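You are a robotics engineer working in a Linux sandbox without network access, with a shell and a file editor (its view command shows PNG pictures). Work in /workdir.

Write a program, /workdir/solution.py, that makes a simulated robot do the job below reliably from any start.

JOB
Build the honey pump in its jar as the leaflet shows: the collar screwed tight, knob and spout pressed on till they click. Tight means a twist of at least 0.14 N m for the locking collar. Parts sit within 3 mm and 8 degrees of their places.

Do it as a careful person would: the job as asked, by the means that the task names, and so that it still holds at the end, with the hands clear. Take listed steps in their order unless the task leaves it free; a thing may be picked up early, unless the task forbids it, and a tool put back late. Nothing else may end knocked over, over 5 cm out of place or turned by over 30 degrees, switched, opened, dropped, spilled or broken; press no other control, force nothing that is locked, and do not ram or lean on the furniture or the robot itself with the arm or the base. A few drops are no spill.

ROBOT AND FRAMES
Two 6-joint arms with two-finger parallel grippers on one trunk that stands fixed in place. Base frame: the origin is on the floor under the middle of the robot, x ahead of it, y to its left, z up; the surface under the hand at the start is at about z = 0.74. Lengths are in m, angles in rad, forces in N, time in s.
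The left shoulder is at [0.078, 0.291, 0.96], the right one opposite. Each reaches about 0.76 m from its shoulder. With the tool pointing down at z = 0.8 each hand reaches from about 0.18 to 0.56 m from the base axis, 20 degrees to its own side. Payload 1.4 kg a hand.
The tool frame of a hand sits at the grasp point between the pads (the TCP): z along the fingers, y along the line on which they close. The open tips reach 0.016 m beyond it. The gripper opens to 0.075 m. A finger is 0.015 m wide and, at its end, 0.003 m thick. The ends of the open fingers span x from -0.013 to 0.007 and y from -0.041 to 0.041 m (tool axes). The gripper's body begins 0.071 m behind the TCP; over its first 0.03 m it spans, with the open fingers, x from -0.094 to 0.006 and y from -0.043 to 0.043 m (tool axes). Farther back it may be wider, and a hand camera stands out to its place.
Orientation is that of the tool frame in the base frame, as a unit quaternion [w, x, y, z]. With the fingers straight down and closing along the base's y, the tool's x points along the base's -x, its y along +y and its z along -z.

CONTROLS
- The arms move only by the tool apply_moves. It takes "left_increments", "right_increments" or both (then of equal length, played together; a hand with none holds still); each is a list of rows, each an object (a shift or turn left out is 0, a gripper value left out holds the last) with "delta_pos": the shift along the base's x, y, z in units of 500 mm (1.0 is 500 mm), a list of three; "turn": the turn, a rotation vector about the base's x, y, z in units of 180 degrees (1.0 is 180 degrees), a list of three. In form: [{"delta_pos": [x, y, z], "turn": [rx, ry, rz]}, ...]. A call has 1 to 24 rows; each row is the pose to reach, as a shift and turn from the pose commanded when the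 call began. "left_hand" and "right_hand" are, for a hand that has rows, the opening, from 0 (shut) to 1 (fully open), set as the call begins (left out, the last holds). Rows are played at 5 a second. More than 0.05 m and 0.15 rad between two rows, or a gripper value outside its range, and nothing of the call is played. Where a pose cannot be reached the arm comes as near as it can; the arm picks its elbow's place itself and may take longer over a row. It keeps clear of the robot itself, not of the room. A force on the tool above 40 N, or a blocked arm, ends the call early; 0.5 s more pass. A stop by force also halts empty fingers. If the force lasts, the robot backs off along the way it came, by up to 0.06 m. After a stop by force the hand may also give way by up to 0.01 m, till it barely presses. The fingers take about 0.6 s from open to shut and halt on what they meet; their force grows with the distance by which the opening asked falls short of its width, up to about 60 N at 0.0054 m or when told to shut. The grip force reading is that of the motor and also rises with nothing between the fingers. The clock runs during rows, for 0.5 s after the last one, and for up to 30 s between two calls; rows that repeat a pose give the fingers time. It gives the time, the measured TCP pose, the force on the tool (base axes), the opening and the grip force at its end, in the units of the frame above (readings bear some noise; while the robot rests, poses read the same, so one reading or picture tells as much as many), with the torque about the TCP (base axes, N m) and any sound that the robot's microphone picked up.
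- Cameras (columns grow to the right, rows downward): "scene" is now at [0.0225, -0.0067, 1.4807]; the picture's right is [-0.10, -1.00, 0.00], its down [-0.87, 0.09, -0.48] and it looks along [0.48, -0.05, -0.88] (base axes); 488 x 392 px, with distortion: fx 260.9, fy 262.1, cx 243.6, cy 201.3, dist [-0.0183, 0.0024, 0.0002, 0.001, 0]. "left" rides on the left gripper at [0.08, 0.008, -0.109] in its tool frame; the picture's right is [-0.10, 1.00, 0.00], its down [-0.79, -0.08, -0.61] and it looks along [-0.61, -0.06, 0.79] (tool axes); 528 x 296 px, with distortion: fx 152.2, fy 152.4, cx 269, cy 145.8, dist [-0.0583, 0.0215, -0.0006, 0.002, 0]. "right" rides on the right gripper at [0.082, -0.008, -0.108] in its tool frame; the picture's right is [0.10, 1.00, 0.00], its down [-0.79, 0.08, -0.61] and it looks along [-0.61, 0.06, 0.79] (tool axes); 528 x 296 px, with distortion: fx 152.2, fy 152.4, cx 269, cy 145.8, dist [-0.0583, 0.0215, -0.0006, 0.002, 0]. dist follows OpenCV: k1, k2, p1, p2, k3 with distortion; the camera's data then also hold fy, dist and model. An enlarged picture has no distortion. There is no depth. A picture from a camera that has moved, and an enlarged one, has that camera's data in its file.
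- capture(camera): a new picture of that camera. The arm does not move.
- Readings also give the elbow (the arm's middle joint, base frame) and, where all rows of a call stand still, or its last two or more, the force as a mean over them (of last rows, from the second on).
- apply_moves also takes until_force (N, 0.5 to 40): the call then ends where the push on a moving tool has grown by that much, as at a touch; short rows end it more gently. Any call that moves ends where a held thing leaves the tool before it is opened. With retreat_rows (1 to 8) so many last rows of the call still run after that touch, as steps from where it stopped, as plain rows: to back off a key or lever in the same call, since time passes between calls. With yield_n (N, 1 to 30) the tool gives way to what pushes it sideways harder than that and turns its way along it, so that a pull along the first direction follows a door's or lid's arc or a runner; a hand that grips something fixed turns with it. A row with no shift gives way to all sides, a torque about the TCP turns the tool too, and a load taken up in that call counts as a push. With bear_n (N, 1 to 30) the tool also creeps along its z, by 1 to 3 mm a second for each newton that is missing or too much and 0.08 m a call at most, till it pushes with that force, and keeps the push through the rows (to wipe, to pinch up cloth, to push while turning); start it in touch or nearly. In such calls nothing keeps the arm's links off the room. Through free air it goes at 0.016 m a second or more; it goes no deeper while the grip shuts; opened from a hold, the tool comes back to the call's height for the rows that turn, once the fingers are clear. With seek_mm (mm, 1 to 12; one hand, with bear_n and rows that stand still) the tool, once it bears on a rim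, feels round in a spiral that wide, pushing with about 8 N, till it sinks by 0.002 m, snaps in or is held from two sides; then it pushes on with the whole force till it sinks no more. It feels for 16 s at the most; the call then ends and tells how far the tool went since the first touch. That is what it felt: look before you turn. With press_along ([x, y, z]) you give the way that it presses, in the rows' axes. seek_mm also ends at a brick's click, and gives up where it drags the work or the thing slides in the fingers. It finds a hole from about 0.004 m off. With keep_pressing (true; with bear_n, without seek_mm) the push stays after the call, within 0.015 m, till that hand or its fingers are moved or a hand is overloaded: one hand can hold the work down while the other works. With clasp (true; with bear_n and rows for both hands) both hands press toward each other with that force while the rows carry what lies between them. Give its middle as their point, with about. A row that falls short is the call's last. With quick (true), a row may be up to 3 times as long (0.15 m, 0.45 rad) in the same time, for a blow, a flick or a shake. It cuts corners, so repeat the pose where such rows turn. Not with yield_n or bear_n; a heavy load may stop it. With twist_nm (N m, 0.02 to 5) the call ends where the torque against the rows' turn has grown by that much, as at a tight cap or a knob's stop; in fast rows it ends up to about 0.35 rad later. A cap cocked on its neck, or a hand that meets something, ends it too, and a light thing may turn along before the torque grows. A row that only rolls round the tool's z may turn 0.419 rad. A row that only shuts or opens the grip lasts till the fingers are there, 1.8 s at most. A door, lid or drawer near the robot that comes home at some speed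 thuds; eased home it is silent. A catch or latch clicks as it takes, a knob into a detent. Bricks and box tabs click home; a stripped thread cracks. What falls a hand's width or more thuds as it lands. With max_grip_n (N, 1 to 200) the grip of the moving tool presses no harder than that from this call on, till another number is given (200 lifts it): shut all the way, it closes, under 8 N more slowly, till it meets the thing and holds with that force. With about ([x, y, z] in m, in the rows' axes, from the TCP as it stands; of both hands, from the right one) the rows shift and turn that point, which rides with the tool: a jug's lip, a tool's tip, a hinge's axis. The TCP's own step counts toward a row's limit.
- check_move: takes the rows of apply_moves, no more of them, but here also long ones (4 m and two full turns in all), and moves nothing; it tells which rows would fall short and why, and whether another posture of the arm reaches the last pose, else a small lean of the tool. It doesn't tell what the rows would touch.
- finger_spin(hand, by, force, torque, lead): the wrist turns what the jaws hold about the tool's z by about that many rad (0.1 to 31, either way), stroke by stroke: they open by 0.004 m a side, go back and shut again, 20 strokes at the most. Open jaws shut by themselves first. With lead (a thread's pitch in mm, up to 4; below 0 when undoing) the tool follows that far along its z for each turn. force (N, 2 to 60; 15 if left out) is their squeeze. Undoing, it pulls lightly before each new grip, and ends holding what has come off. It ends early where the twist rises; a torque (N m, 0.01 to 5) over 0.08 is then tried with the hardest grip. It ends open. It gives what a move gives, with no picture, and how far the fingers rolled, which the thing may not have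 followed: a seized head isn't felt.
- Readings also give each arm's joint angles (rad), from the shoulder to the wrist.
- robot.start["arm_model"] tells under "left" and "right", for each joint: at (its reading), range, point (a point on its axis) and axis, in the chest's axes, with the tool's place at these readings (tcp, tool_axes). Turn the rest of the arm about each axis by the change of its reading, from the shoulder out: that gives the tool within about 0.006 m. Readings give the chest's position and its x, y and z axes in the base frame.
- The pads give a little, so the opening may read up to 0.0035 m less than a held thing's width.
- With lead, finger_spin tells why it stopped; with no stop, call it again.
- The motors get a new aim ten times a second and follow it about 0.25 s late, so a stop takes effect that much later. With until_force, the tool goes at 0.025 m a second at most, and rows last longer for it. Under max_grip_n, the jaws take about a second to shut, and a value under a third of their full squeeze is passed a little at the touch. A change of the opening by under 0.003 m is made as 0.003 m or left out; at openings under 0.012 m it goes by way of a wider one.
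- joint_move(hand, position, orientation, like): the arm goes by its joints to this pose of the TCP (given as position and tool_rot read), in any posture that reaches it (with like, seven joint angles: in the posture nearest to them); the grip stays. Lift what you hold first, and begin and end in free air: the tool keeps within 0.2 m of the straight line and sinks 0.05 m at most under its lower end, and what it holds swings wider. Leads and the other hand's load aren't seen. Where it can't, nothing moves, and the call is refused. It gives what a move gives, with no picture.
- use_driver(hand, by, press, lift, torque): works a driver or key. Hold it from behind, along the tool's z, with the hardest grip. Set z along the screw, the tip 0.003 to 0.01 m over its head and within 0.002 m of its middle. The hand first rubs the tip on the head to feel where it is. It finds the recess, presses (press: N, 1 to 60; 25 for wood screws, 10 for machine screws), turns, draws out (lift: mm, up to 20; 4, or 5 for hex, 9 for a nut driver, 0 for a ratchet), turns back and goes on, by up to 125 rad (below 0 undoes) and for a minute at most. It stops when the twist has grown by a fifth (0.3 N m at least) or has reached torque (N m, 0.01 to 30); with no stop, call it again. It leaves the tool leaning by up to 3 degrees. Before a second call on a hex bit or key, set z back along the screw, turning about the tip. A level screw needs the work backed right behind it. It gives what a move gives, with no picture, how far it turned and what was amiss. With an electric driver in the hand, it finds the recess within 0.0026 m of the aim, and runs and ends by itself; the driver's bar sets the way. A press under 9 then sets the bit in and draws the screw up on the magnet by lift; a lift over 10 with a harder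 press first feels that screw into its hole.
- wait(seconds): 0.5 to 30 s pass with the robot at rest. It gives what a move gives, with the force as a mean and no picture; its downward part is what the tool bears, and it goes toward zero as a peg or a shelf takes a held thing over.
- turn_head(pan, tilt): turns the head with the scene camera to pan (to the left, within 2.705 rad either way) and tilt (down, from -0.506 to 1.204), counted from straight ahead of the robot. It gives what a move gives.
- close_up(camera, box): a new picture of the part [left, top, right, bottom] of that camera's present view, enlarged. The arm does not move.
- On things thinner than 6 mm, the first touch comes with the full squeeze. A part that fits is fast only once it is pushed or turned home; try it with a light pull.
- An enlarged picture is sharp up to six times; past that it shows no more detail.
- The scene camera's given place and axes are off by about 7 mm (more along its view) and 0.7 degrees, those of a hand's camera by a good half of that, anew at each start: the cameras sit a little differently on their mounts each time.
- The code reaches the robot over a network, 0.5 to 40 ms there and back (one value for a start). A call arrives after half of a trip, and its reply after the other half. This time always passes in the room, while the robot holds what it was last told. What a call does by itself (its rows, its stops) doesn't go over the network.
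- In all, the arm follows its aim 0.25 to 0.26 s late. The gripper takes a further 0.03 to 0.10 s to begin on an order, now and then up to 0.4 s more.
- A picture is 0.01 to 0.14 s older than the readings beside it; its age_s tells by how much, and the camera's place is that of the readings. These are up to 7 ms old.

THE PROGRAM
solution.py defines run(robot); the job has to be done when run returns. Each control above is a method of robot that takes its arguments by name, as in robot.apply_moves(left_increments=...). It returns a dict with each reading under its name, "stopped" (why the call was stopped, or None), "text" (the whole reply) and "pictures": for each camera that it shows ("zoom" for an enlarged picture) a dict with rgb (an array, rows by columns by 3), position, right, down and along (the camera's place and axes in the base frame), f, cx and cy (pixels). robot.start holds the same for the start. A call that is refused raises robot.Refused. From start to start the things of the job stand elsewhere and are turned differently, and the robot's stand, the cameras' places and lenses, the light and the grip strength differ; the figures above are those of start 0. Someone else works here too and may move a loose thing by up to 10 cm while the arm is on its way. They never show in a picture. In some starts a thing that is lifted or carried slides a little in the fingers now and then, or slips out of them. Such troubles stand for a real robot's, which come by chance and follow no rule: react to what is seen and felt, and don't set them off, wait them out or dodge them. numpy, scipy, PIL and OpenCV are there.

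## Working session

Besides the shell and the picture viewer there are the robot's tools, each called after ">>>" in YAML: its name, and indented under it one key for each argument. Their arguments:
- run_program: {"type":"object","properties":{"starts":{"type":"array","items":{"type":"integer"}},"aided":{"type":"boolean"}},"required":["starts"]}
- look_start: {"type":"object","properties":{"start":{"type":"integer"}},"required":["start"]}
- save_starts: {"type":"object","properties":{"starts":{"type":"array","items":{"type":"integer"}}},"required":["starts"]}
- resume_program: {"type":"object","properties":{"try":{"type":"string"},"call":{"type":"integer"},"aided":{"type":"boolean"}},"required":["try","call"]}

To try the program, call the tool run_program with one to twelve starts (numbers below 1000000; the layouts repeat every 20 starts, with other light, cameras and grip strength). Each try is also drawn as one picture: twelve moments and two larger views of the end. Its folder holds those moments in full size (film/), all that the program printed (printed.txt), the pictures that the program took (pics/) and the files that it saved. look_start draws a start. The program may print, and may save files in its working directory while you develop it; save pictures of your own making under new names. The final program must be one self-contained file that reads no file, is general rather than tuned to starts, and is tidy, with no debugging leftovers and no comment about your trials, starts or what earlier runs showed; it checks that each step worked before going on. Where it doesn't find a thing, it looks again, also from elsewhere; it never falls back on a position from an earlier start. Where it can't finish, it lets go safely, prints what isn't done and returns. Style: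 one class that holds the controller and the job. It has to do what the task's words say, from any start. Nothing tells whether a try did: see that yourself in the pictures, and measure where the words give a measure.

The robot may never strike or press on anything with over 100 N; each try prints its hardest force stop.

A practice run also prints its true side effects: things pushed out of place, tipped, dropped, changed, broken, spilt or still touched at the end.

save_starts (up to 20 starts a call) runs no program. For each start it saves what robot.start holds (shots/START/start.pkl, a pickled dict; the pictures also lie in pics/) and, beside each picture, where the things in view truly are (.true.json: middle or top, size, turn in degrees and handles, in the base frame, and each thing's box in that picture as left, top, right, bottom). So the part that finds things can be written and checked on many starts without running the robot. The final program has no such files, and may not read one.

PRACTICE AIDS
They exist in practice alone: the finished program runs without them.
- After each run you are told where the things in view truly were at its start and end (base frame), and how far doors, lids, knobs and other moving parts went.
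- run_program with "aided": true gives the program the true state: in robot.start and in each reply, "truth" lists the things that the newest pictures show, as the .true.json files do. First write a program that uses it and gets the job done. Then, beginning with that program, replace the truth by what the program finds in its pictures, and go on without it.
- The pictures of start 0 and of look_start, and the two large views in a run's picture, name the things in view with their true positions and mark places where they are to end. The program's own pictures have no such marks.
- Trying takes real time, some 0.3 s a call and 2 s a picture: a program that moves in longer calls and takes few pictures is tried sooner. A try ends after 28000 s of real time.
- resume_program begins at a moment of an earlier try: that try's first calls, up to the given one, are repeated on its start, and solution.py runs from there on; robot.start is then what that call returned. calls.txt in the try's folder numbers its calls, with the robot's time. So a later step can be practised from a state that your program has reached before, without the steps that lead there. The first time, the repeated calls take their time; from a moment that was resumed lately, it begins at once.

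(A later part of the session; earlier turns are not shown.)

```bash
cd /workdir; ./lg 054_start77 0 2000 165 | grep -v "line_up\|confirm.*agree 0.[5-9]\|grasp\|measure.*agree .0.[6-9]" | sed -n '/DONE install_plunger/,$p' | head -75; grep survey runs/054_start77/log.txt | head -4 | cut -c1-200
```

```text
[277] DONE install_plunger t=340
[285] plan lid right [52.6 0.97] w 9.5 tilt 45 head -43 at [65.2 -205.9 0.] [-0. -0. -132.7] 1s
[285] plan_drag ('right', 'tilt 50 head 2', array([-77., 21., 0.])) 2s
[291] glide 2.0 [-9.6 -0.8 -15.4] F [1.3, 0.1, -0.7] [0.0, 0.04, -0.04]
[313] survey lid 0.71 0.8/0 | coll 0.17 0.3/0 | ring 1.51 0.9/0 | knob 1.63 0.6/0 | spou 0.48 2.9/-3
[316] plan lid right [52.78 0.97] w 9.5 tilt 45 head -43 at [64.7 -205.7 0.] [-0. -0. -133.] 1s
[316] plan_drag ('right', 'tilt 50 head 3', array([-77., 21., 0.])) 2s
[322] glide 2.0 [-8.6 -1.1 -15.4] F [1.2, 0.2, -0.8] [-0.02, 0.03, 0.02]
[344] survey lid 0.84 0.8/0 | coll 0.22 0.3/0 | ring 1.46 0.9/0 | knob 1.63 0.6/0 | spou 0.53 2.9/-3
[347] plan lid right [31.62 0.98] w 9.5 tilt 45 head -43 at [64.3 -205.4 0.] [-0. -0. -133.3] 1s
[347] plan_drag ('right', 'tilt 50 head 3', array([-77., 21., 0.])) 3s
[355] glide 2.0 [-10.5 0.6 -15.6] F [1.2, 0.1, -0.1] [0.0, 0.01, 0.06]
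[377] survey lid 0.95 1.1/0 | coll 0.28 0.8/0 | ring 1.47 1.0/0 | knob 1.60 0.6/0 | spou 0.49 2.9/-3
[380] plan lid right [32.98 0.98] w 9.5 tilt 45 head -44 at [63.8 -205.5 0.] [-0. -0. -133.6] 1s
[380] plan_drag ('right', 'tilt 50 head 2', array([-77., 21., 0.])) 2s
[387] glide 2.0 [-10.6 1.7 -14.] F [1.5, 0.2, -0.2] [0.02, 0.04, 0.02]
[409] survey lid 0.84 1.9/0 | coll 0.26 242.1/96 | ring 1.57 0.9/0 | knob 1.61 0.6/0 | spou 0.49 2.7/-3
[412] plan lid right [52.24 0.98] w 9.5 tilt 45 head -44 at [63. -205.1 0.] [-0. -0. -134.2] 1s
[412] plan_drag ('right', 'tilt 50 head 4', array([-77., 21., 0.])) 3s
[418] glide 2.0 [-10. -0.5 -15.2] F [1.7, -0.5, -1.2] [0.0, -0.01, 0.06]
[440] survey lid 0.90 1.6/0 | coll 0.32 241.3/96 | ring 1.39 1.1/0 | knob 1.51 0.6/0 | spou 0.47 2.9/-3
[443] plan lid right [32.84 0.99] w 9.5 tilt 45 head -44 at [63.3 -204.9 0.] [-0. -0. -134.2] 1s
[443] plan_drag ('right', 'tilt 53 head 5', array([-35., 20., 0.])) 2s
[449] glide 2.0 [-9. -0.2 -16.6] F [1.2, 0.0, -1.1] [-0.02, -0.02, 0.01]
[471] survey lid 0.89 2.2/0 | coll 0.28 241.5/96 | ring 1.36 1.0/0 | knob 1.50 0.6/0 | spou 0.45 2.8/-3
[474] plan lid right [36.34 0.99] w 9.5 tilt 45 head -45 at [62.9 -204.6 0.] [-0. -0. -134.6] 1s
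[474] plan_drag ('right', 'tilt 50 head 4', array([-77., 21., 0.])) 3s
[480] glide 2.0 [-8.1 -2.1 -15.3] F [1.3, 0.3, -1.0] [0.01, 0.07, 0.0]
[481] TROUBLE install_lid RuntimeError('no grip was found with which the lid goes in') bring < install
[506] survey lid 0.92 2.8/0 | coll 0.28 241.1/95 | ring 1.45 1.0/0 | knob 1.56 0.6/0 | spou 0.49 2.9/-3
[509] plan lid right [37.78 1.] w 9.5 tilt 45 head -45 at [62.4 -204.2 0.] [-0. -0. -134.9] 1s
[509] plan_drag ('right', 'tilt 51 head 3', array([-35., 20., 0.])) 2s
[514] glide 2.0 [-10.7 -4.7 -16.9] F [0.2, -0.4, -0.7] [0.02, 0.0, 0.04]
[536] survey lid 0.98 5.5/0 | coll 0.26 241.9/96 | ring 1.55 0.9/0 | knob 1.66 0.6/0 | spou 0.46 2.9/-3
[539] plan lid right [37.74 1.08] w 9.5 tilt 45 head -47 at [59.6 -202.5 0.] [-0. -0. -136.8] 1s
[539] plan_drag ('right', 'tilt 50 head 5', array([-39., 10., 0.])) 3s
[545] glide 2.0 [-9.4 -1.6 -13.9] F [1.8, 0.1, 0.0] [0.0, 0.03, 0.01]
[567] survey lid 1.03 5.8/0 | coll 0.28 241.3/96 | ring 1.51 1.0/0 | knob 1.57 0.6/0 | spou 0.46 2.9/-3
[570] plan lid right [38.17 1.08] w 9.5 tilt 45 head -47 at [59.4 -202.4 0.] [-0. -0. -136.9] 1s
[570] plan_drag ('right', 'tilt 50 head 4', array([-39., 10., 0.])) 2s
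[576] glide 2.0 [-10.3 -3. -15.9] F [1.4, -1.0, 0.0] [-0.01, 0.04, 0.01]
[598] survey lid 0.99 5.9/0 | coll 0.29 241.8/96 | ring 1.50 1.0/0 | knob 1.59 0.6/0 | spou 0.51 2.8/-3
[601] plan lid right [52.49 1.09] w 9.5 tilt 45 head -47 at [59.6 -202.5 0.] [-0. -0. -137.] 1s
[601] plan_drag ('right', 'tilt 50 head 5', array([-39., 10., 0.])) 3s
[606] glide 2.0 [-9.2 -3. -13.3] F [-0.1, 0.0, -0.9] [0.02, 0.03, 0.03]
[628] survey lid 1.07 5.8/0 | coll 0.29 241.4/96 | ring 1.51 0.9/0 | knob 1.58 0.6/0 | spou 0.52 2.8/-3
[631] plan lid right [31.15 1.09] w 9.5 tilt 45 head -47 at [59.7 -202.4 0.] [-0. -0. -137.] 1s
[631] plan_drag ('right', 'tilt 51 head 4', array([-39., 10., 0.])) 3s
[638] glide 2.0 [-11.3 2.3 -16.7] F [2.5, 0.0, -1.7] [-0.01, 0.0, 0.0]
[660] survey lid 0.95 6.4/0 | coll 0.31 241.3/96 | ring 1.50 1.0/0 | knob 1.56 0.6/0 | spou 0.50 2.9/-3
[663] plan lid right [28.75 3.13] w 48.8 tilt 39 head 43 at [59.1 -202. 0.] [-0. -0. -137.3] 1s
[663] plan_drag ('right', 'tilt 51 head 5', array([-39., 10., 0.])) 3s
[670] glide 2.0 [-10.3 1.9 -16.] F [2.0, 0.0, -1.4] [0.03, 0.03, -0.01]
[692] survey lid 0.92 7.0/0 | coll 0.31 241.1/96 | ring 1.52 0.9/0 | knob 1.46 0.6/0 | spou 0.52 2.9/-3
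[695] plan lid right [28.11 2.52] w 48.8 tilt 39 head 43 at [58.6 -201.9 0.] [-0. -0. -137.4] 1s
[695] plan_drag ('right', 'tilt 50 head 5', array([-39., 10., 0.])) 3s
[701] glide 2.0 [-10.9 -1.4 -15.7] F [1.5, -0.2, -0.1] [0.04, 0.02, 0.04]
[702] TROUBLE install_lid RuntimeError('no grip was found with which the lid goes in') bring < install
[727] survey lid 0.95 7.0/0 | coll 0.28 241.1/96 | ring 1.52 1.0/0 | knob 1.66 0.6/0 | spou 0.48 2.9/-3
[730] plan lid right [30.18 2.36] w 48.8 tilt 39 head 42 at [58.6 -201.9 0.] [-0. -0. -137.6] 1s
[730] plan_drag ('right', 'tilt 51 head 3', array([-69., 40., 0.])) 2s
[736] glide 2.0 [-8.8 -0.2 -13.1] F [2.0, 0.2, 0.1] [0.06, 0.03, 0.03]
[758] survey lid 0.98 7.4/0 | coll 0.27 240.9/96 | ring 1.55 1.0/0 | knob 1.67 0.6/0 | spou 0.47 3.0/-3
[761] plan lid right [28.04 1.22] w 9.5 tilt 38 head -48 at [58. -201.6 0.] [-0. -0. -137.8] 1s
[761] plan_drag None 3s
[779] set_down True [19.5 -196.5 0.6] [0.1 0.1 -140.1] (np.float64(inf),)
[782] plan lid right [31.65 0.78] w 48.8 tilt 46 head 40 at [19.1 -197. 0.] [-0. -0. -140.3] 1s
[782] plan_drag None 3s
[801] set_down True [14.6 -240.2 -0.] [-0.6 -0.2 139.7] (np.float64(inf),)
[804] plan lid right [10.4 1.] w 48.8 tilt 55 head 29 at [20.5 -246.7 25.4] [19.9 17.8 15.3] 1s
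[808] confirm lid right 0.06 agree 0.26 GONE
[808] TROUBLE install_lid RuntimeError('the lid was not where it had been') pick < bring < install
[835] survey lid 1.00 61.4/0 | coll 0.23 242.7/96 | ring 1.48 1.0/0 | knob 1.46 0.6/0 | spou 0.47 2.8/-3
[838] plan lid right [21.29 0.93] w 9.5 tilt 37 head 50 at [15.5 -241.4 0.] [0. -0. 140.] 1s
[856] set_down True [34.7 -239.5 0.1] [0. -0.3 119.9] (np.float64(inf),)
[33] survey body 0.47 0.6/0 | firs 0.50  | seco 0.36  | spri 0.46 1.9/0 | plun 0.57 1.1/0 | lid 0.78 1.5/0 | coll 0.41 1.0/0 | ring 1.56 1.0/0 | knob 1.67 0.8/0 | spou 0.38 2.5/-3
[313] survey lid 0.71 0.8/0 | coll 0.17 0.3/0 | ring 1.51 0.9/0 | knob 1.63 0.6/0 | spou 0.48 2.9/-3
[344] survey lid 0.84 0.8/0 | coll 0.22 0.3/0 | ring 1.46 0.9/0 | knob 1.63 0.6/0 | spou 0.53 2.9/-3
[377] survey lid 0.95 1.1/0 | coll 0.28 0.8/0 | ring 1.47 1.0/0 | knob 1.60 0.6/0 | spou 0.49 2.9/-3
```

```bash
cd /workdir; cp dev/wrapper.py solution.py; cat solution.py; wc -l src/*.py
```

```text
import sys; sys.path.insert(0,'/workdir/dev')
from job import *
def run(robot): play(robot,most=5)
   103 src/a_head.py
    93 src/b_shapes.py
    77 src/c_parts.py
   311 src/d_vision.py
   216 src/d_wfind.py
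   186 src/e_arm.py
    97 src/f_grips.py
   217 src/g_control.py
   114 src/h_look.py
   101 src/i_survey.py
   177 src/j_plan.py
   174 src/k_handle.py
   195 src/l_job.py
  2061 total
```

```bash
cd /workdir; cat src/a_head.py src/b_shapes.py src/c_parts.py
```

```text
"""Builds the honey pump in its jar, step by step as the leaflet shows.

All places are held in the kit's frame: its origin is on the board under the middle of the jar,
x points away from the robot and z up. Cameras and parts are placed in it by fitting the outlines
of their models to the edges in the pictures.
"""
import contextlib
import itertools
import re
from types import SimpleNamespace as Record

import cv2
import numpy as np
from scipy.sparse.csgraph import dijkstra
from scipy.spatial import ConvexHull
from scipy.spatial.transform import Rotation

MM = 0.001
DEG = np.pi / 180
X, Y, Z = np.eye(3)
REACH = np.repeat([1, 0.04], 3)


# ---------------------------------------------------------------- rigid motions
# These take single vectors and poses (4 x 4) as well as stacks of them.

def rot(vectors):
    vectors = np.array(vectors, float)
    return Rotation.from_rotvec(vectors.reshape(-1, 3)).as_matrix().reshape(vectors.shape + (3,))


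def rotvec(matrices):
    return Rotation.from_matrix(matrices.reshape(-1, 3, 3)).as_rotvec().reshape(matrices.shape[:-1])


def pose(position=(0, 0, 0), rotation=np.eye(3)):
    frame = np.zeros(np.broadcast_shapes(np.shape(position)[:-1], rotation.shape[:-2]) + (4, 4))
    frame[..., :3, :3], frame[..., :3, 3], frame[..., 3, 3] = rotation, position, 1
    return frame


def spin(axis, angles):
    return pose(rotation=rot(np.multiply.outer(angles, axis)))


def inverse(frame):
    back = frame[..., :3, :3].swapaxes(-1, -2)
    return pose(-(back @ frame[..., :3, 3:])[..., 0], back)


def carry(frame, points):
    points = np.asarray(points, float)
    shift = frame[..., :3, 3] if points.ndim == 1 else frame[..., None, :3, 3]
    return points @ frame[..., :3, :3].swapaxes(-1, -2) + shift


def twist(first, second):
    """The shift and turn from one pose to another, in the axes of the first."""
    step = inverse(first) @ second
    return np.concatenate([step[..., :3, 3], rotvec(step[..., :3, :3])], -1)


def twisted(frame, step):
    return frame @ pose(step[..., :3], rot(step[..., 3:]))


def between(first, second, share):
    return twisted(first, share * twist(first, second))


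def length(vectors):
    return np.linalg.norm(vectors, axis=-1)


def unit(vectors):
    return np.asarray(vectors, float) / (length(vectors)[..., None] + 1e-12)


def angle_between(first, second):
    return np.arccos(np.clip((unit(first) * unit(second)).sum(-1), -1, 1))


def swing(first, second):
    """The shortest rotation that takes one direction to another."""
    axis = np.cross(first, np.add(second, (1e-8, 0.7e-8, 0.4e-8)))
    return rot(unit(1e6 * axis) * angle_between(first, second)[..., None])


def grid(*ranges):
    return np.array(list(itertools.product(*ranges)), float)


def twist_grid(*ranges):
    """All shifts (mm) and turns (degrees) from six ranges."""
    return grid(*ranges) * np.repeat([MM, DEG], 3)


def steps(low, high, step):
    return np.arange(low, high + step / 2, step)


def thinned(count, most):
    return np.unique(np.linspace(0, count - 1, min(count, most)).astype(int))


# ---------------------------------------------------------------- shapes
# A shape has edges, for finding it in pictures, and convex solids, for what it hides
# and touches. An edge sample is a point, a tangent and the radius that rounds it.
# The makers below take millimetres.

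def edge(points, radius=0.0, step=2.0):
    points = np.asarray(points, float)
    run = np.r_[0, np.cumsum(length(np.diff(points, axis=0)))]
    marks = np.linspace(0, run[-1], 2 * max(2, round(run[-1] / step)) + 1)
    places = np.transpose([np.interp(marks, run, column) for column in points.T])
    middles = places[1::2] * MM
    return np.c_[middles, unit(np.diff(places[::2], axis=0)), np.full(len(middles), radius * MM)]


def hoop(radius, height, centre=(0, 0), count=72):
    turn = np.linspace(0, 2 * np.pi, count + 1)
    return np.c_[centre[0] + radius * np.cos(turn), centre[1] + radius * np.sin(turn),
                 np.full(count + 1, height)]


def circle(radius, height, centre=(0, 0), rounding=0.0):
    return edge(hoop(radius, height, centre), rounding, min(radius / 4, 2.0))


def oblong(half_x, half_y, radius, height):
    signs = (1, 1), (-1, 1), (-1, -1), (1, -1)
    arcs = [hoop(radius, height, np.multiply(sign, (half_x - radius, half_y - radius)), 16)[4 * k:4 * k + 5]
            for k, sign in enumerate(signs)]
    return np.vstack(arcs + [arcs[0][:1]])


def faces(points):
    planes = ConvexHull(np.asarray(points, float) * MM).equations
    return planes[np.unique(planes.round(5) + 0.0, axis=0, return_index=True)[1]]


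def bounded(corners, **more):
    middle = (corners.min(0) + corners.max(0)) / 2
    return Record(corners=corners, middle=middle, half=corners.max(0) - middle, reach=length(corners - middle).max(),
                  **more)


def solid(points, *holes):
    return bounded(np.asarray(points, float) * MM, planes=faces(points), holes=[faces(hole) for hole in holes])


def drum(profile, centre=(0, 0)):
    return np.vstack([hoop(radius, height, centre, 16)[1:] for radius, height in profile])


def shape(*pieces, opaque=True):
    edges = [piece for piece in pieces if isinstance(piece, np.ndarray)]
    solids = [piece for piece in pieces if hasattr(piece, "planes")]
    for piece in pieces:
        if hasattr(piece, "solids"):
            edges.append(piece.edges)
            solids += piece.solids
    return bounded(np.vstack([piece.corners for piece in solids]), edges=np.vstack(edges + [np.zeros((0, 7))]),
                   solids=solids, opaque=opaque)


def cylinder(radius, low, high, centre=(0, 0), bore=0.0, rims=(0, 1)):
    """An upright cylinder or tube; rims tells which of its two ends show as circles."""
    mouths = [circle(bore, (low, high)[end], centre) for end in rims if bore]
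    holes = [drum([(bore, low - 1), (bore, high + 1)], centre)] if bore else []
    return shape(edge([(*centre, low), (*centre, high)], radius), *mouths,
                 *[circle(radius, (low, high)[end], centre) for end in rims],
                 solid(drum([(radius, low), (radius, high)], centre), *holes))


def box(xs, ys, zs, step=3.0, holes=(), foot=True):
    corners = grid(xs, ys, zs)
    pairs = [(a, b) for a, b in itertools.combinations(corners, 2)
             if np.sum(a != b) == 1 and (foot or max(a[2], b[2]) > zs[0])]
    return shape(*[edge(pair, 0, step) for pair in pairs], solid(corners, *holes))


def pipe(path, radius):
    path = np.asarray(path, float)
    rods = [a + drum([(radius, 0), (radius, length(b - a))]) @ swing(Z, b - a).T for a, b in zip(path, path[1:])]
    return shape(edge(path, radius), *map(solid, rods))


def sphere(radius):
    profile = [(radius * np.cos(turn), radius * np.sin(turn)) for turn in np.linspace(-1.4, 1.4, 6)]
    return shape(*[edge(np.roll(hoop(0.01, 0), k, 1), radius, 0.005) for k in range(3)], solid(drum(profile)))


def beads(points, radius):
    """Small balls (middle and radius) that stand for a moving thing when its way is checked."""
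    return np.c_[points, np.full(len(points), radius)] * MM


# ---------------------------------------------------------------- the kit

BARREL, OUTLET = (0, 20), (0, -26)
BOARD_X, BOARD_Y, BOARD_THICK, TABLE_HEIGHT = (-170, 110), (-270, 270), 14, 0.74
TEES = (-125, 115), (-125, 205)
JAR_FLOOR, JAR_TOP, LID_THICK = 4, 90, 3.6
COLLAR_WIDTH, COLLAR_HOME = 42.3 * MM, 94 * MM

BOARD = box(BOARD_X, BOARD_Y, (-BOARD_THICK, 0), 6, foot=False)
STANDS = shape(
    cylinder(16.7, 0, 13.8, (-50, 205), 12.4), cylinder(6.7, 0, 13.7, (-50, 125)),
    cylinder(13.8, 0, 16.4, (-80, -216), 8.9), box((-134.5, -123), (-223.8, -208.2), (0, 46.8), foot=False),
    *[cylinder(7.3, 0, 7, tee, rims=(0,)) for tee in TEES],
    *[box(xs, ys, (0, 16.3), foot=False) for xs in ((-56, -24), (24, 56)) for ys in ((-82, -76), (76, 82))],
    *[solid(grid(xs, ys, (0, 16))) for xs in ((-56, -49), (49, 56)) for ys in ((-76, -51), (51, 76))])
JAR = shape(
    edge(oblong(46, 72.7, 5, JAR_TOP + 0.2), 0, 3), edge(oblong(48, 75, 6, JAR_TOP - 0.3), 0, 3),
    edge([(-48, y, z) for y, z in ((50, 35.2), (50, 68.4), (-50, 68.4), (-50, 35.2), (50, 35.2))], 0, 3),
    *[edge([(x, y, 18), (x, y, 88)], 6, 3) for x, y in grid((-42, 42), (-69, 69))],
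    solid(np.vstack([oblong(48, 75, 6, z) for z in (0, JAR_TOP)]), np.vstack([oblong(46, 73, 4, z) for z in (4, 99)])))
TABLE = shape(solid(grid((-235, 450), (-900, 330), (-60, -BOARD_THICK))))
LANDMARKS = "board", "stands", "jar"
# Room that the hands leave alone, for what stands beside and behind the board.
KEEP_OUT = shape(solid(np.vstack([oblong(100, 90, 60, -14), oblong(85, 75, 60, 70), oblong(50, 40, 39, 130)])
                       + (-15, -420, 0)),
                 solid(grid((-200, 150), (-900, -530), (-14, 50))),
                 solid([(x, y, z) for x, z in ((185, -14), (400, -14), (270, 265), (320, 265)) for y in (-170, 215)]))


def body_shape():
    return shape(box((-19, 19), (-41, 41), (0, 7.6)), cylinder(15.8, 7.6, 82, BARREL, 11.9, ()),
                 cylinder(19.2, 82, 85.6, BARREL, 11.9), cylinder(15.8, 85.6, 112, BARREL, 11.9, (1,)),
                 circle(15.8, 7.6, BARREL), cylinder(12.25, 7.6, 103.7, OUTLET, 9.1))


def lid_shape():
    holes = (16.9, BARREL), (13.35, OUTLET)
    return shape(box((-48, 48), (-75, 75), (0, LID_THICK), 3, [drum([(r, -1), (r, 5)], at) for r, at in holes]),
                 *[circle(r, z, at) for r, at in holes for z in (0, LID_THICK)],
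                 box((33.5, 43), (-24.4, 24.4), (LID_THICK, 28)))


def spring_shape():
    turns = np.linspace(0, 9.5, 300)
    wire = np.c_[10.05 * np.cos(2 * np.pi * turns), 10.05 * np.sin(2 * np.pi * turns),
                 np.interp(turns, (1.05, 8.45), (1.1, 54.1))]
    return shape(edge(wire, 0.9, 4), solid(drum([(11, 0), (11, 55)])), opaque=False)


def knob_shape():
    dome = [(11.2 + 7.7 * np.cos(turn), 15.2 + 7.7 * np.sin(turn)) for turn in np.linspace(0, 1.57, 4)]
    return shape(edge([(0, 0, 0), (0, 0, 15.2)], 18.9), circle(18.9, 0), circle(5, 0),
                 circle(11.2, 15.2, rounding=7.7), solid(drum([(18.9, 0)] + dome), drum([(5, -1), (5, 12)])))


def spout_shape():
    bend = [(-11.6 * (1 - np.cos(turn)), 0, 24.1 + 11.6 * np.sin(turn)) for turn in np.linspace(0, np.pi / 2, 4)]
    path = np.array([(0, 0, 13.4), *bend, (-65.8, 0, 35.7), (-78.5, 0, 18.3)])
    mouth = hoop(5.3, 0) @ swing(Z, path[-1] - path[-2]).T + path[-1]
    return shape(cylinder(8.35, -14.5, 0, rims=()), circle(7.1, -16), cylinder(12.5, 0, 13.4),
                 pipe(path, 5.3), edge(mouth, 0, 1.5))


SHAPES = {
    "body": body_shape(),
    "ball": sphere(8),
    "spring": spring_shape(),
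    "plunger": shape(cylinder(11.25, 0, 13), cylinder(4.85, 13, 83.4, rims=(1,)), circle(3.7, 85),
                     solid(drum([(4.85, 83.4), (3.7, 85)]))),
    "lid": lid_shape(),
    "collar": shape(cylinder(21.15, 0, 23, bore=16.5, rims=(0,)), cylinder(21.15, 23, 26, bore=5.6, rims=(1,))),
    "ring": cylinder(11.8, 0, 11, bore=5.5),
    "knob": knob_shape(),
    "spout": spout_shape(),
}
```

```bash
cd /workdir; cat src/d_vision.py
```

```text
# ---------------------------------------------------------------- seeing
# A node is a pose that a fit may change; a thing is a shape at the end of a chain of nodes.

def node(frame, shift=None, turn=None):
    """A pose, with its uncertainty along and about its own axes (none: it is held fixed)."""
    made = Record(pose=frame.copy(), prior=frame.copy(), weight=None)
    if shift is not None:
        made.weight = np.diag(1 / np.r_[np.ones(3) * shift, np.ones(3) * turn] ** 2)
    return made


def placed(chain):
    frame = np.eye(4)
    for link in chain:
        frame = frame @ link.pose
    return frame


def thing(name, form, *chain, margin=0.0):
    return Record(name=name, shape=form, chain=chain, margin=margin)


def told_camera(picture):
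    axes = np.c_[picture["right"], picture["down"], picture["along"]]
    return pose(picture["position"], Rotation.from_matrix(axes).as_matrix())


def zoom_box(lens, point, radius):
    """The box of a camera's picture that holds a ball, which is given in the camera's frame."""
    size = np.array(lens["rgb"].shape[1::-1])
    depth = max(point[2], 0.05)
    slope = np.clip(point[:2] / depth, -1.8, 1.8)
    bulge = np.polyval([lens["dist"][1], lens["dist"][0], 1], slope @ slope) if "dist" in lens else 1
    half = size * np.clip(lens["f"] * radius * length(point) / depth ** 2 / size[1], 1 / 12, 1 / 2)
    middle = np.clip(lens["f"] * bulge * slope + (lens["cx"], lens["cy"]), half, size - half)
    return np.r_[middle - half, middle + half].round().astype(int).tolist()


def make_view(picture):
    rgb = np.ascontiguousarray(picture["rgb"])
    focal = np.array([picture["f"], picture.get("fy", picture["f"])])
    centre = np.array([picture["cx"], picture["cy"]]) - 0.5
    if picture.get("dist") is not None:
        lens = np.array([[focal[0], 0, centre[0]], [0, focal[1], centre[1]], [0, 0, 1]])
        maps = cv2.initUndistortRectifyMap(lens, np.array(picture["dist"], float), None, lens,
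                                           rgb.shape[1::-1], cv2.CV_32FC1)
        rgb = cv2.remap(rgb, *maps, cv2.INTER_CUBIC, borderMode=cv2.BORDER_REPLICATE)
    smooth = cv2.GaussianBlur(rgb.astype(np.float32), (0, 0), 0.6)
    across, down = (cv2.Scharr(smooth, -1, *way, scale=1 / 32) for way in ((1, 0), (0, 1)))
    tensor = np.dstack([(across * across).mean(2), (across * down).mean(2), (down * down).mean(2)])
    tensor /= (cv2.GaussianBlur(smooth.mean(2), (0, 0), 1.5)[..., None] + 25) / 150
    grain = np.sqrt(np.percentile(tensor[..., 0] + tensor[..., 2], 30))
    told = told_camera(picture)
    return Record(rgb=rgb, focal=focal, centre=centre, size=np.array(rgb.shape[1::-1]), tensor=tensor,
                  faint=max(1.5, 2.5 * grain), told=told, chain=(node(told),), things=[])


def project(view, points):
    """Pixels of points that are given in the camera's own frame."""
    return points[..., :2] / np.maximum(points[..., 2:], 1e-4) * view.focal + view.centre


def span(planes, eye, rays, margin):
    """Where rays from the eye enter and leave a convex solid, in parts of their length."""
    rate = rays @ planes[:, :3].T
    cut = -(planes[:, :3] @ eye + planes[:, 3] + margin) / np.where(np.abs(rate) < 1e-12, 1e-12, rate)
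    return np.where(rate < -1e-12, cut, -np.inf).max(1), np.where(rate < -1e-12, np.inf, cut).min(1)


def hidden(eye, points, things, margin=0.3 * MM, start=0.0):
    """Which points the things hide from the eye; the first stretch of each ray may be left out."""
    blocked = np.zeros(len(points), bool)
    for other in (other for other in things if other.shape.opaque):
        back = inverse(placed(other.chain))
        origin = carry(back, eye)
        rays = carry(back, points) - origin
        lengths = (rays * rays).sum(1)
        for piece in other.shape.solids:
            way = piece.middle - origin
            near = np.flatnonzero(~blocked & (way @ way - (rays @ way) ** 2 / lengths < piece.reach ** 2))
            if len(near):
                enter, leave = span(piece.planes, origin, rays[near], margin)
                enter, leave = np.maximum(enter, start / np.sqrt(lengths[near])), np.minimum(leave, 1)
                hit = enter < leave
                for hole in piece.holes:
                    first, last = span(hole, origin, rays[near], -margin)
                    hit &= (first > enter) | (last < leave)
                blocked[near[hit]] = True
    return blocked


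def contour(form, eye):
    """The points and tangents of a shape's outline, seen from a point in its own frame."""
    points, tangents, radii = form.edges[:, :3], form.edges[:, 3:6], form.edges[:, 6:]
    toward = eye - points
    toward -= tangents * (toward * tangents).sum(1, keepdims=True)
    lean = np.minimum(radii / length(toward)[:, None], 1)
    toward = unit(toward)
    middle = points + radii * lean * toward
    aside = radii * np.sqrt(1 - lean ** 2) * np.cross(tangents, toward)
    round_ones = radii[:, 0] > 0
    return np.vstack([middle + aside, (middle - aside)[round_ones]]), np.vstack([tangents, tangents[round_ones]])


def outline(view, item, others):
    """The visible outline of a thing: points in the world, their pixels and normals."""
    camera, frame = placed(view.chain), placed(item.chain)
    points, tangents = contour(item.shape, carry(inverse(frame), camera[:3, 3]))
    points, tangents = carry(frame, points), tangents @ frame[:3, :3].T @ camera[:3, :3]
    local = carry(inverse(camera), points)
    pixels = project(view, local)
    along = tangents[:, :2] - local[:, :2] * tangents[:, 2:] / np.maximum(local[:, 2:], 1e-4)
    keep = np.flatnonzero((local[:, 2] > 0.02) & (pixels > 3).all(1) & (pixels < view.size - 4).all(1)
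                          & (length(along) > 0.25))
    keep = keep[~hidden(camera[:3, 3], points[keep], others, start=50 * MM)]
    return points[keep], pixels[keep], unit(along[keep, ::-1] * (1, -1))


def edge_marks(view, pixels, normals, reach):
    """Along each normal: the places (pixels) and worths (0 to 1) of the picture's edges."""
    steps = np.arange(-reach - 1, reach + 2, dtype=np.float32)
    grid = (pixels[:, None] + steps[:, None] * normals[:, None]).astype(np.float32)
    side = (normals[:, None, ::-1] * (1.3, -1.3)).astype(np.float32)
    tensor = sum(cv2.remap(view.tensor, grid + k * side, None, cv2.INTER_LINEAR) for k in (-1, 0, 1)) / 3
    nx, ny = normals[:, :1], normals[:, 1:]
    power = np.maximum(tensor[..., 0] * nx * nx + 2 * tensor[..., 1] * nx * ny + tensor[..., 2] * ny * ny, 0)
    aligned = power / (tensor[..., 0] + tensor[..., 2] + 1e-6)
    level = np.sqrt(power)
    before, here, after = level[:, :-2], level[:, 1:-1], level[:, 2:]
    worth = np.clip(1 - view.faint / (here + 1e-6), 0, 1) * np.clip(4 * aligned[:, 1:-1] - 2.6, 0, 1)
    worth *= (here >= before) & (here > after)
    places = steps[1:-1] + np.clip((before - after) / (2 * (before - 2 * here + after) - 1e-6), -0.5, 0.5)
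    best = np.argsort(-worth / (1 + np.abs(places) / reach), axis=1)[:, :6]
    return np.take_along_axis(places, best, 1), np.take_along_axis(worth, best, 1)


def gather(views, free, slack, names):
    """For every outline point: how the free nodes move it, and the edges that lie near it."""
    rows = []
    for view in views:
        camera = placed(view.chain)
        for item in view.things:
            moved = [(link, chain[:k + 1], sign) for chain, sign in ((item.chain, 1), (view.chain, -1))
                     for k, link in enumerate(chain) if id(link) in free
                     and not any(link is other for other in (view.chain if sign > 0 else item.chain))]
            if not moved or not len(item.shape.edges) or (names and item.name not in names):
                continue
            points, pixels, normals = outline(view, item, view.things)
            if len(points) < 4:
                continue
            local = carry(inverse(camera), points)
            scaled = normals * view.focal / local[:, 2:]
            pull = np.c_[scaled, -(scaled * local[:, :2]).sum(1) / local[:, 2]] @ camera[:3, :3].T
            slopes = np.zeros((len(points), 6 * len(free)))
            for link, chain, sign in moved:
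                frame = placed(chain)
                way = sign * pull @ frame[:3, :3]
                column = 6 * free[id(link)]
                slopes[:, column:column + 6] = np.c_[way, np.cross(carry(inverse(frame), points), way)]
            spread = np.clip(slack * view.focal[0] / local[:, 2], 0.8, 14)
            places, worths = edge_marks(view, pixels, normals, int(2 * spread.max()) + 3)
            rows.append((slopes, places, worths, spread, np.full(len(points), min(1, 60 / len(points)) ** 0.5)))
    return [np.concatenate(column) for column in zip(*rows)]


def fit(views, nodes, slacks=(2 * MM, 0.7 * MM, 0), names=None, hold=None):
    """Moves the nodes till the outlines lie on the pictures' edges; gives the information matrix."""
    free = {id(link): k for k, link in enumerate(nodes)}
    prior = np.zeros((6 * len(nodes),) * 2)
    for k, link in enumerate(nodes):
        prior[6 * k:6 * k + 6, 6 * k:6 * k + 6] = link.weight
    information = prior
    for slack in slacks:
        found = gather(views, free, slack, names)
        if not found:
            break
        slopes, places, worths, spread, share = found
        home = np.concatenate([twist(link.pose, link.prior) for link in nodes])
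        step = np.zeros(len(home))
        for narrowing in (1, 1, 0.8, 0.8, 0.6, 0.6, 0.5, 0.5):
            width = np.maximum(spread * narrowing, 0.8)
            belief = worths * np.exp(-0.5 * ((places - (slopes @ step)[:, None]) / width[:, None]) ** 2)
            total = belief.sum(1)
            weights = share * total / (total + 0.15) / (1.5 * width) ** 2
            information = prior + (slopes.T * weights) @ slopes
            aim = (belief * places).sum(1) / (total + 1e-9)
            step = np.linalg.solve(information, prior @ home + slopes.T @ (weights * aim))
        for k, link in enumerate(nodes):
            link.pose = twisted(link.pose, step[6 * k:6 * k + 6])
        if hold:
            hold()
    return information - prior


def agreement(views, name, tolerance=1.2):
    """The part of a thing's visible outline that lies on edges, and the number of its points."""
    hits = []
    for view in views:
        for item in view.things:
            if item.name == name:
                _, pixels, normals = outline(view, item, view.things)
                if len(pixels):
                    places, worths = edge_marks(view, pixels, normals, 3)
                    hits.append((np.minimum(2 * worths, 1) * np.exp(-0.5 * (places / tolerance) ** 2)).max(1))
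    hits = np.concatenate(hits + [[]])
    return (hits.mean() if len(hits) else 0.0), len(hits)


def edge_distances(view, ignored=False):
    """For each of eight directions, every pixel's distance to the nearest edge that faces it."""
    xx, xy, yy = np.moveaxis(view.tensor, 2, 0)
    level, facing = np.sqrt(xx + yy), 0.5 * np.arctan2(2 * xy, xx - yy)
    columns, rows = np.meshgrid(*[np.arange(n, dtype=np.float32) for n in view.size])
    ridge = (level > 1.8 * view.faint) > ignored
    for sign in (-1, 1):
        ridge &= level >= cv2.remap(level, columns + sign * np.cos(facing), rows + sign * np.sin(facing),
                                    cv2.INTER_LINEAR)
    return np.array([cv2.distanceTransform((~ridge | (np.cos(2 * facing - k * np.pi / 4) < 0.77)).astype(np.uint8),
                                           cv2.DIST_L2, 3) for k in range(8)])


def look_up(maps, pixels, normals):
    """The values of eight maps, one for each direction, at outline pixels (0 outside of the picture)."""
    bins = np.round(np.arctan2(normals[..., 1], normals[..., 0]) * (8 / np.pi)).astype(int) % 8
    size = maps.shape[:0:-1]
    spots = np.clip(pixels + 0.5, -1, size).astype(int)
    inside = (spots.min(-1) > 0) & (spots[..., 0] < size[0]) & (spots[..., 1] < size[1])
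    return inside * maps[bins, inside * spots[..., 1], inside * spots[..., 0]]


def try_motions(view, motions, tolerance, names=None, most=120):
    """Scores motions of the named things, given in the world, by how their outlines meet edges."""
    found = [outline(view, item, view.things) for item in view.things
             if len(item.shape.edges) and (not names or item.name in names)]
    found = [[column[thinned(len(column), most)] for column in columns] for columns in found]
    points, _, normals = map(np.concatenate, zip(*found))
    motions = inverse(placed(view.chain)) @ motions
    local = points @ motions[:, :3, :3].transpose(0, 2, 1) + motions[:, None, :3, 3]
    closeness = 1 / (1 + (edge_distances(view) / tolerance) ** 2)
    return look_up(closeness, project(view, local), normals).sum(1) / (len(points) + 1)


def clearance(frames, balls, things, enough=30 * MM):
    """For each frame: the least gap between the beads that it carries and the things, or some gap well below zero."""
    stack, middle = frames.reshape(-1, 4, 4), (balls[:, :3].min(0) + balls[:, :3].max(0)) / 2
    middles, reach = carry(stack, middle), (length(balls[:, :3] - middle) + balls[:, 3]).max()
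    gaps = np.full(len(stack), enough)
    for item in things:
        back, radii = inverse(placed(item.chain)), balls[:, 3] + item.margin
        beyond = box_distance(item.shape, carry(back, middles)) - reach - item.margin
        near = np.flatnonzero((beyond < gaps) & (gaps > -10 * MM))
        points = carry(back @ stack[near], balls[:, :3])
        rows, columns = np.nonzero(box_distance(item.shape, points) - radii < gaps[near, None])
        points, rows, radii = points[rows, columns], near[rows], radii[columns]
        for piece in item.shape.solids if len(rows) else ():
            outside = box_distance(piece, points)
            close = outside - radii < gaps[rows]
            spots = np.c_[points[close], np.ones(close.sum())]
            gap = np.maximum((piece.planes @ spots.T).max(0), outside[close])
            for hole in piece.holes:
                gap = np.maximum(gap, -(hole @ spots.T).max(0))
            np.minimum.at(gaps, rows[close], gap - radii[close])
    return gaps.reshape(frames.shape[:-2])


def box_distance(form, points):
    """How far points are outside of the box that holds a shape or a solid."""
    x, y, z = (np.abs(points[..., k] - form.middle[k]) - form.half[k] for k in range(3))
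    return np.maximum(np.maximum(x, y), z)


def colours(view, points):
    """The picture's colours at points in the world (black outside of it)."""
    pixels = project(view, carry(inverse(placed(view.chain)), points.reshape(-1, 3))).astype(np.float32)
    return cv2.remap(view.rgb, pixels.reshape(len(points), -1, 2), None, cv2.INTER_LINEAR).reshape(points.shape)


def board_guesses(view):
    """Poses of the kit, in the frame of the view, at which the board covers the most blue."""
    cell, height = 5 * MM, TABLE_HEIGHT + BOARD_THICK * MM
    xs, ys = steps(-0.1, 1.1, cell), steps(-0.8, 0.8, cell)
    red, green, blue = colours(view, grid(xs, ys, [height]).reshape(len(xs), len(ys), 3)).astype(np.float32).T
    bluish = (((blue - red) > 0.12 * (red + green + blue + 30)) & (blue > green)).T.astype(np.float32) - 0.25
    offsets = grid(steps(-0.34, 0.34, cell), steps(-0.34, 0.34, cell), [0])
    found = []
    for yaw in steps(-45, 45, 3) * DEG:
        x, y, _ = (offsets @ rot(yaw * Z)).T / MM
        inside = (x > BOARD_X[0]) & (x < BOARD_X[1]) & (y > BOARD_Y[0]) & (y < BOARD_Y[1])
        cover = cv2.filter2D(bluish, -1, inside.reshape(137, 137).astype(np.float32) / inside.sum())
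        row, column = np.unravel_index(cover.argmax(), cover.shape)
        found.append((cover.max(), pose((xs[row], ys[column], height), rot(yaw * Z))))
    return [frame for cover, frame in sorted(found, key=lambda item: -item[0])[:3] if cover > 0.1]


def lock_on(views, link, motions, slack):
    """Places a camera's node from afar: tries its motions, and refines the best few by the kit's edges."""
    start, best = link.pose, (-1.0, link.pose)
    scores = sum(try_motions(view, start @ inverse(start @ motions), 2.5, LANDMARKS) for view in views)
    for k in np.argsort(-scores)[:4]:
        link.pose = start @ motions[k]
        fit(views, [link], slack * np.array([1, 0.6, 0.35, 0.2, 0]), LANDMARKS)
        best = max(best, (kit_agreement(views), link.pose), key=lambda item: item[0])
    link.pose = best[1]
    return best[0]


def kit_agreement(views):
    shares, counts = np.transpose([agreement(views, name) for name in LANDMARKS])
    return shares @ np.minimum(counts, 60) / max(np.minimum(counts, 60).sum(), 100)
```

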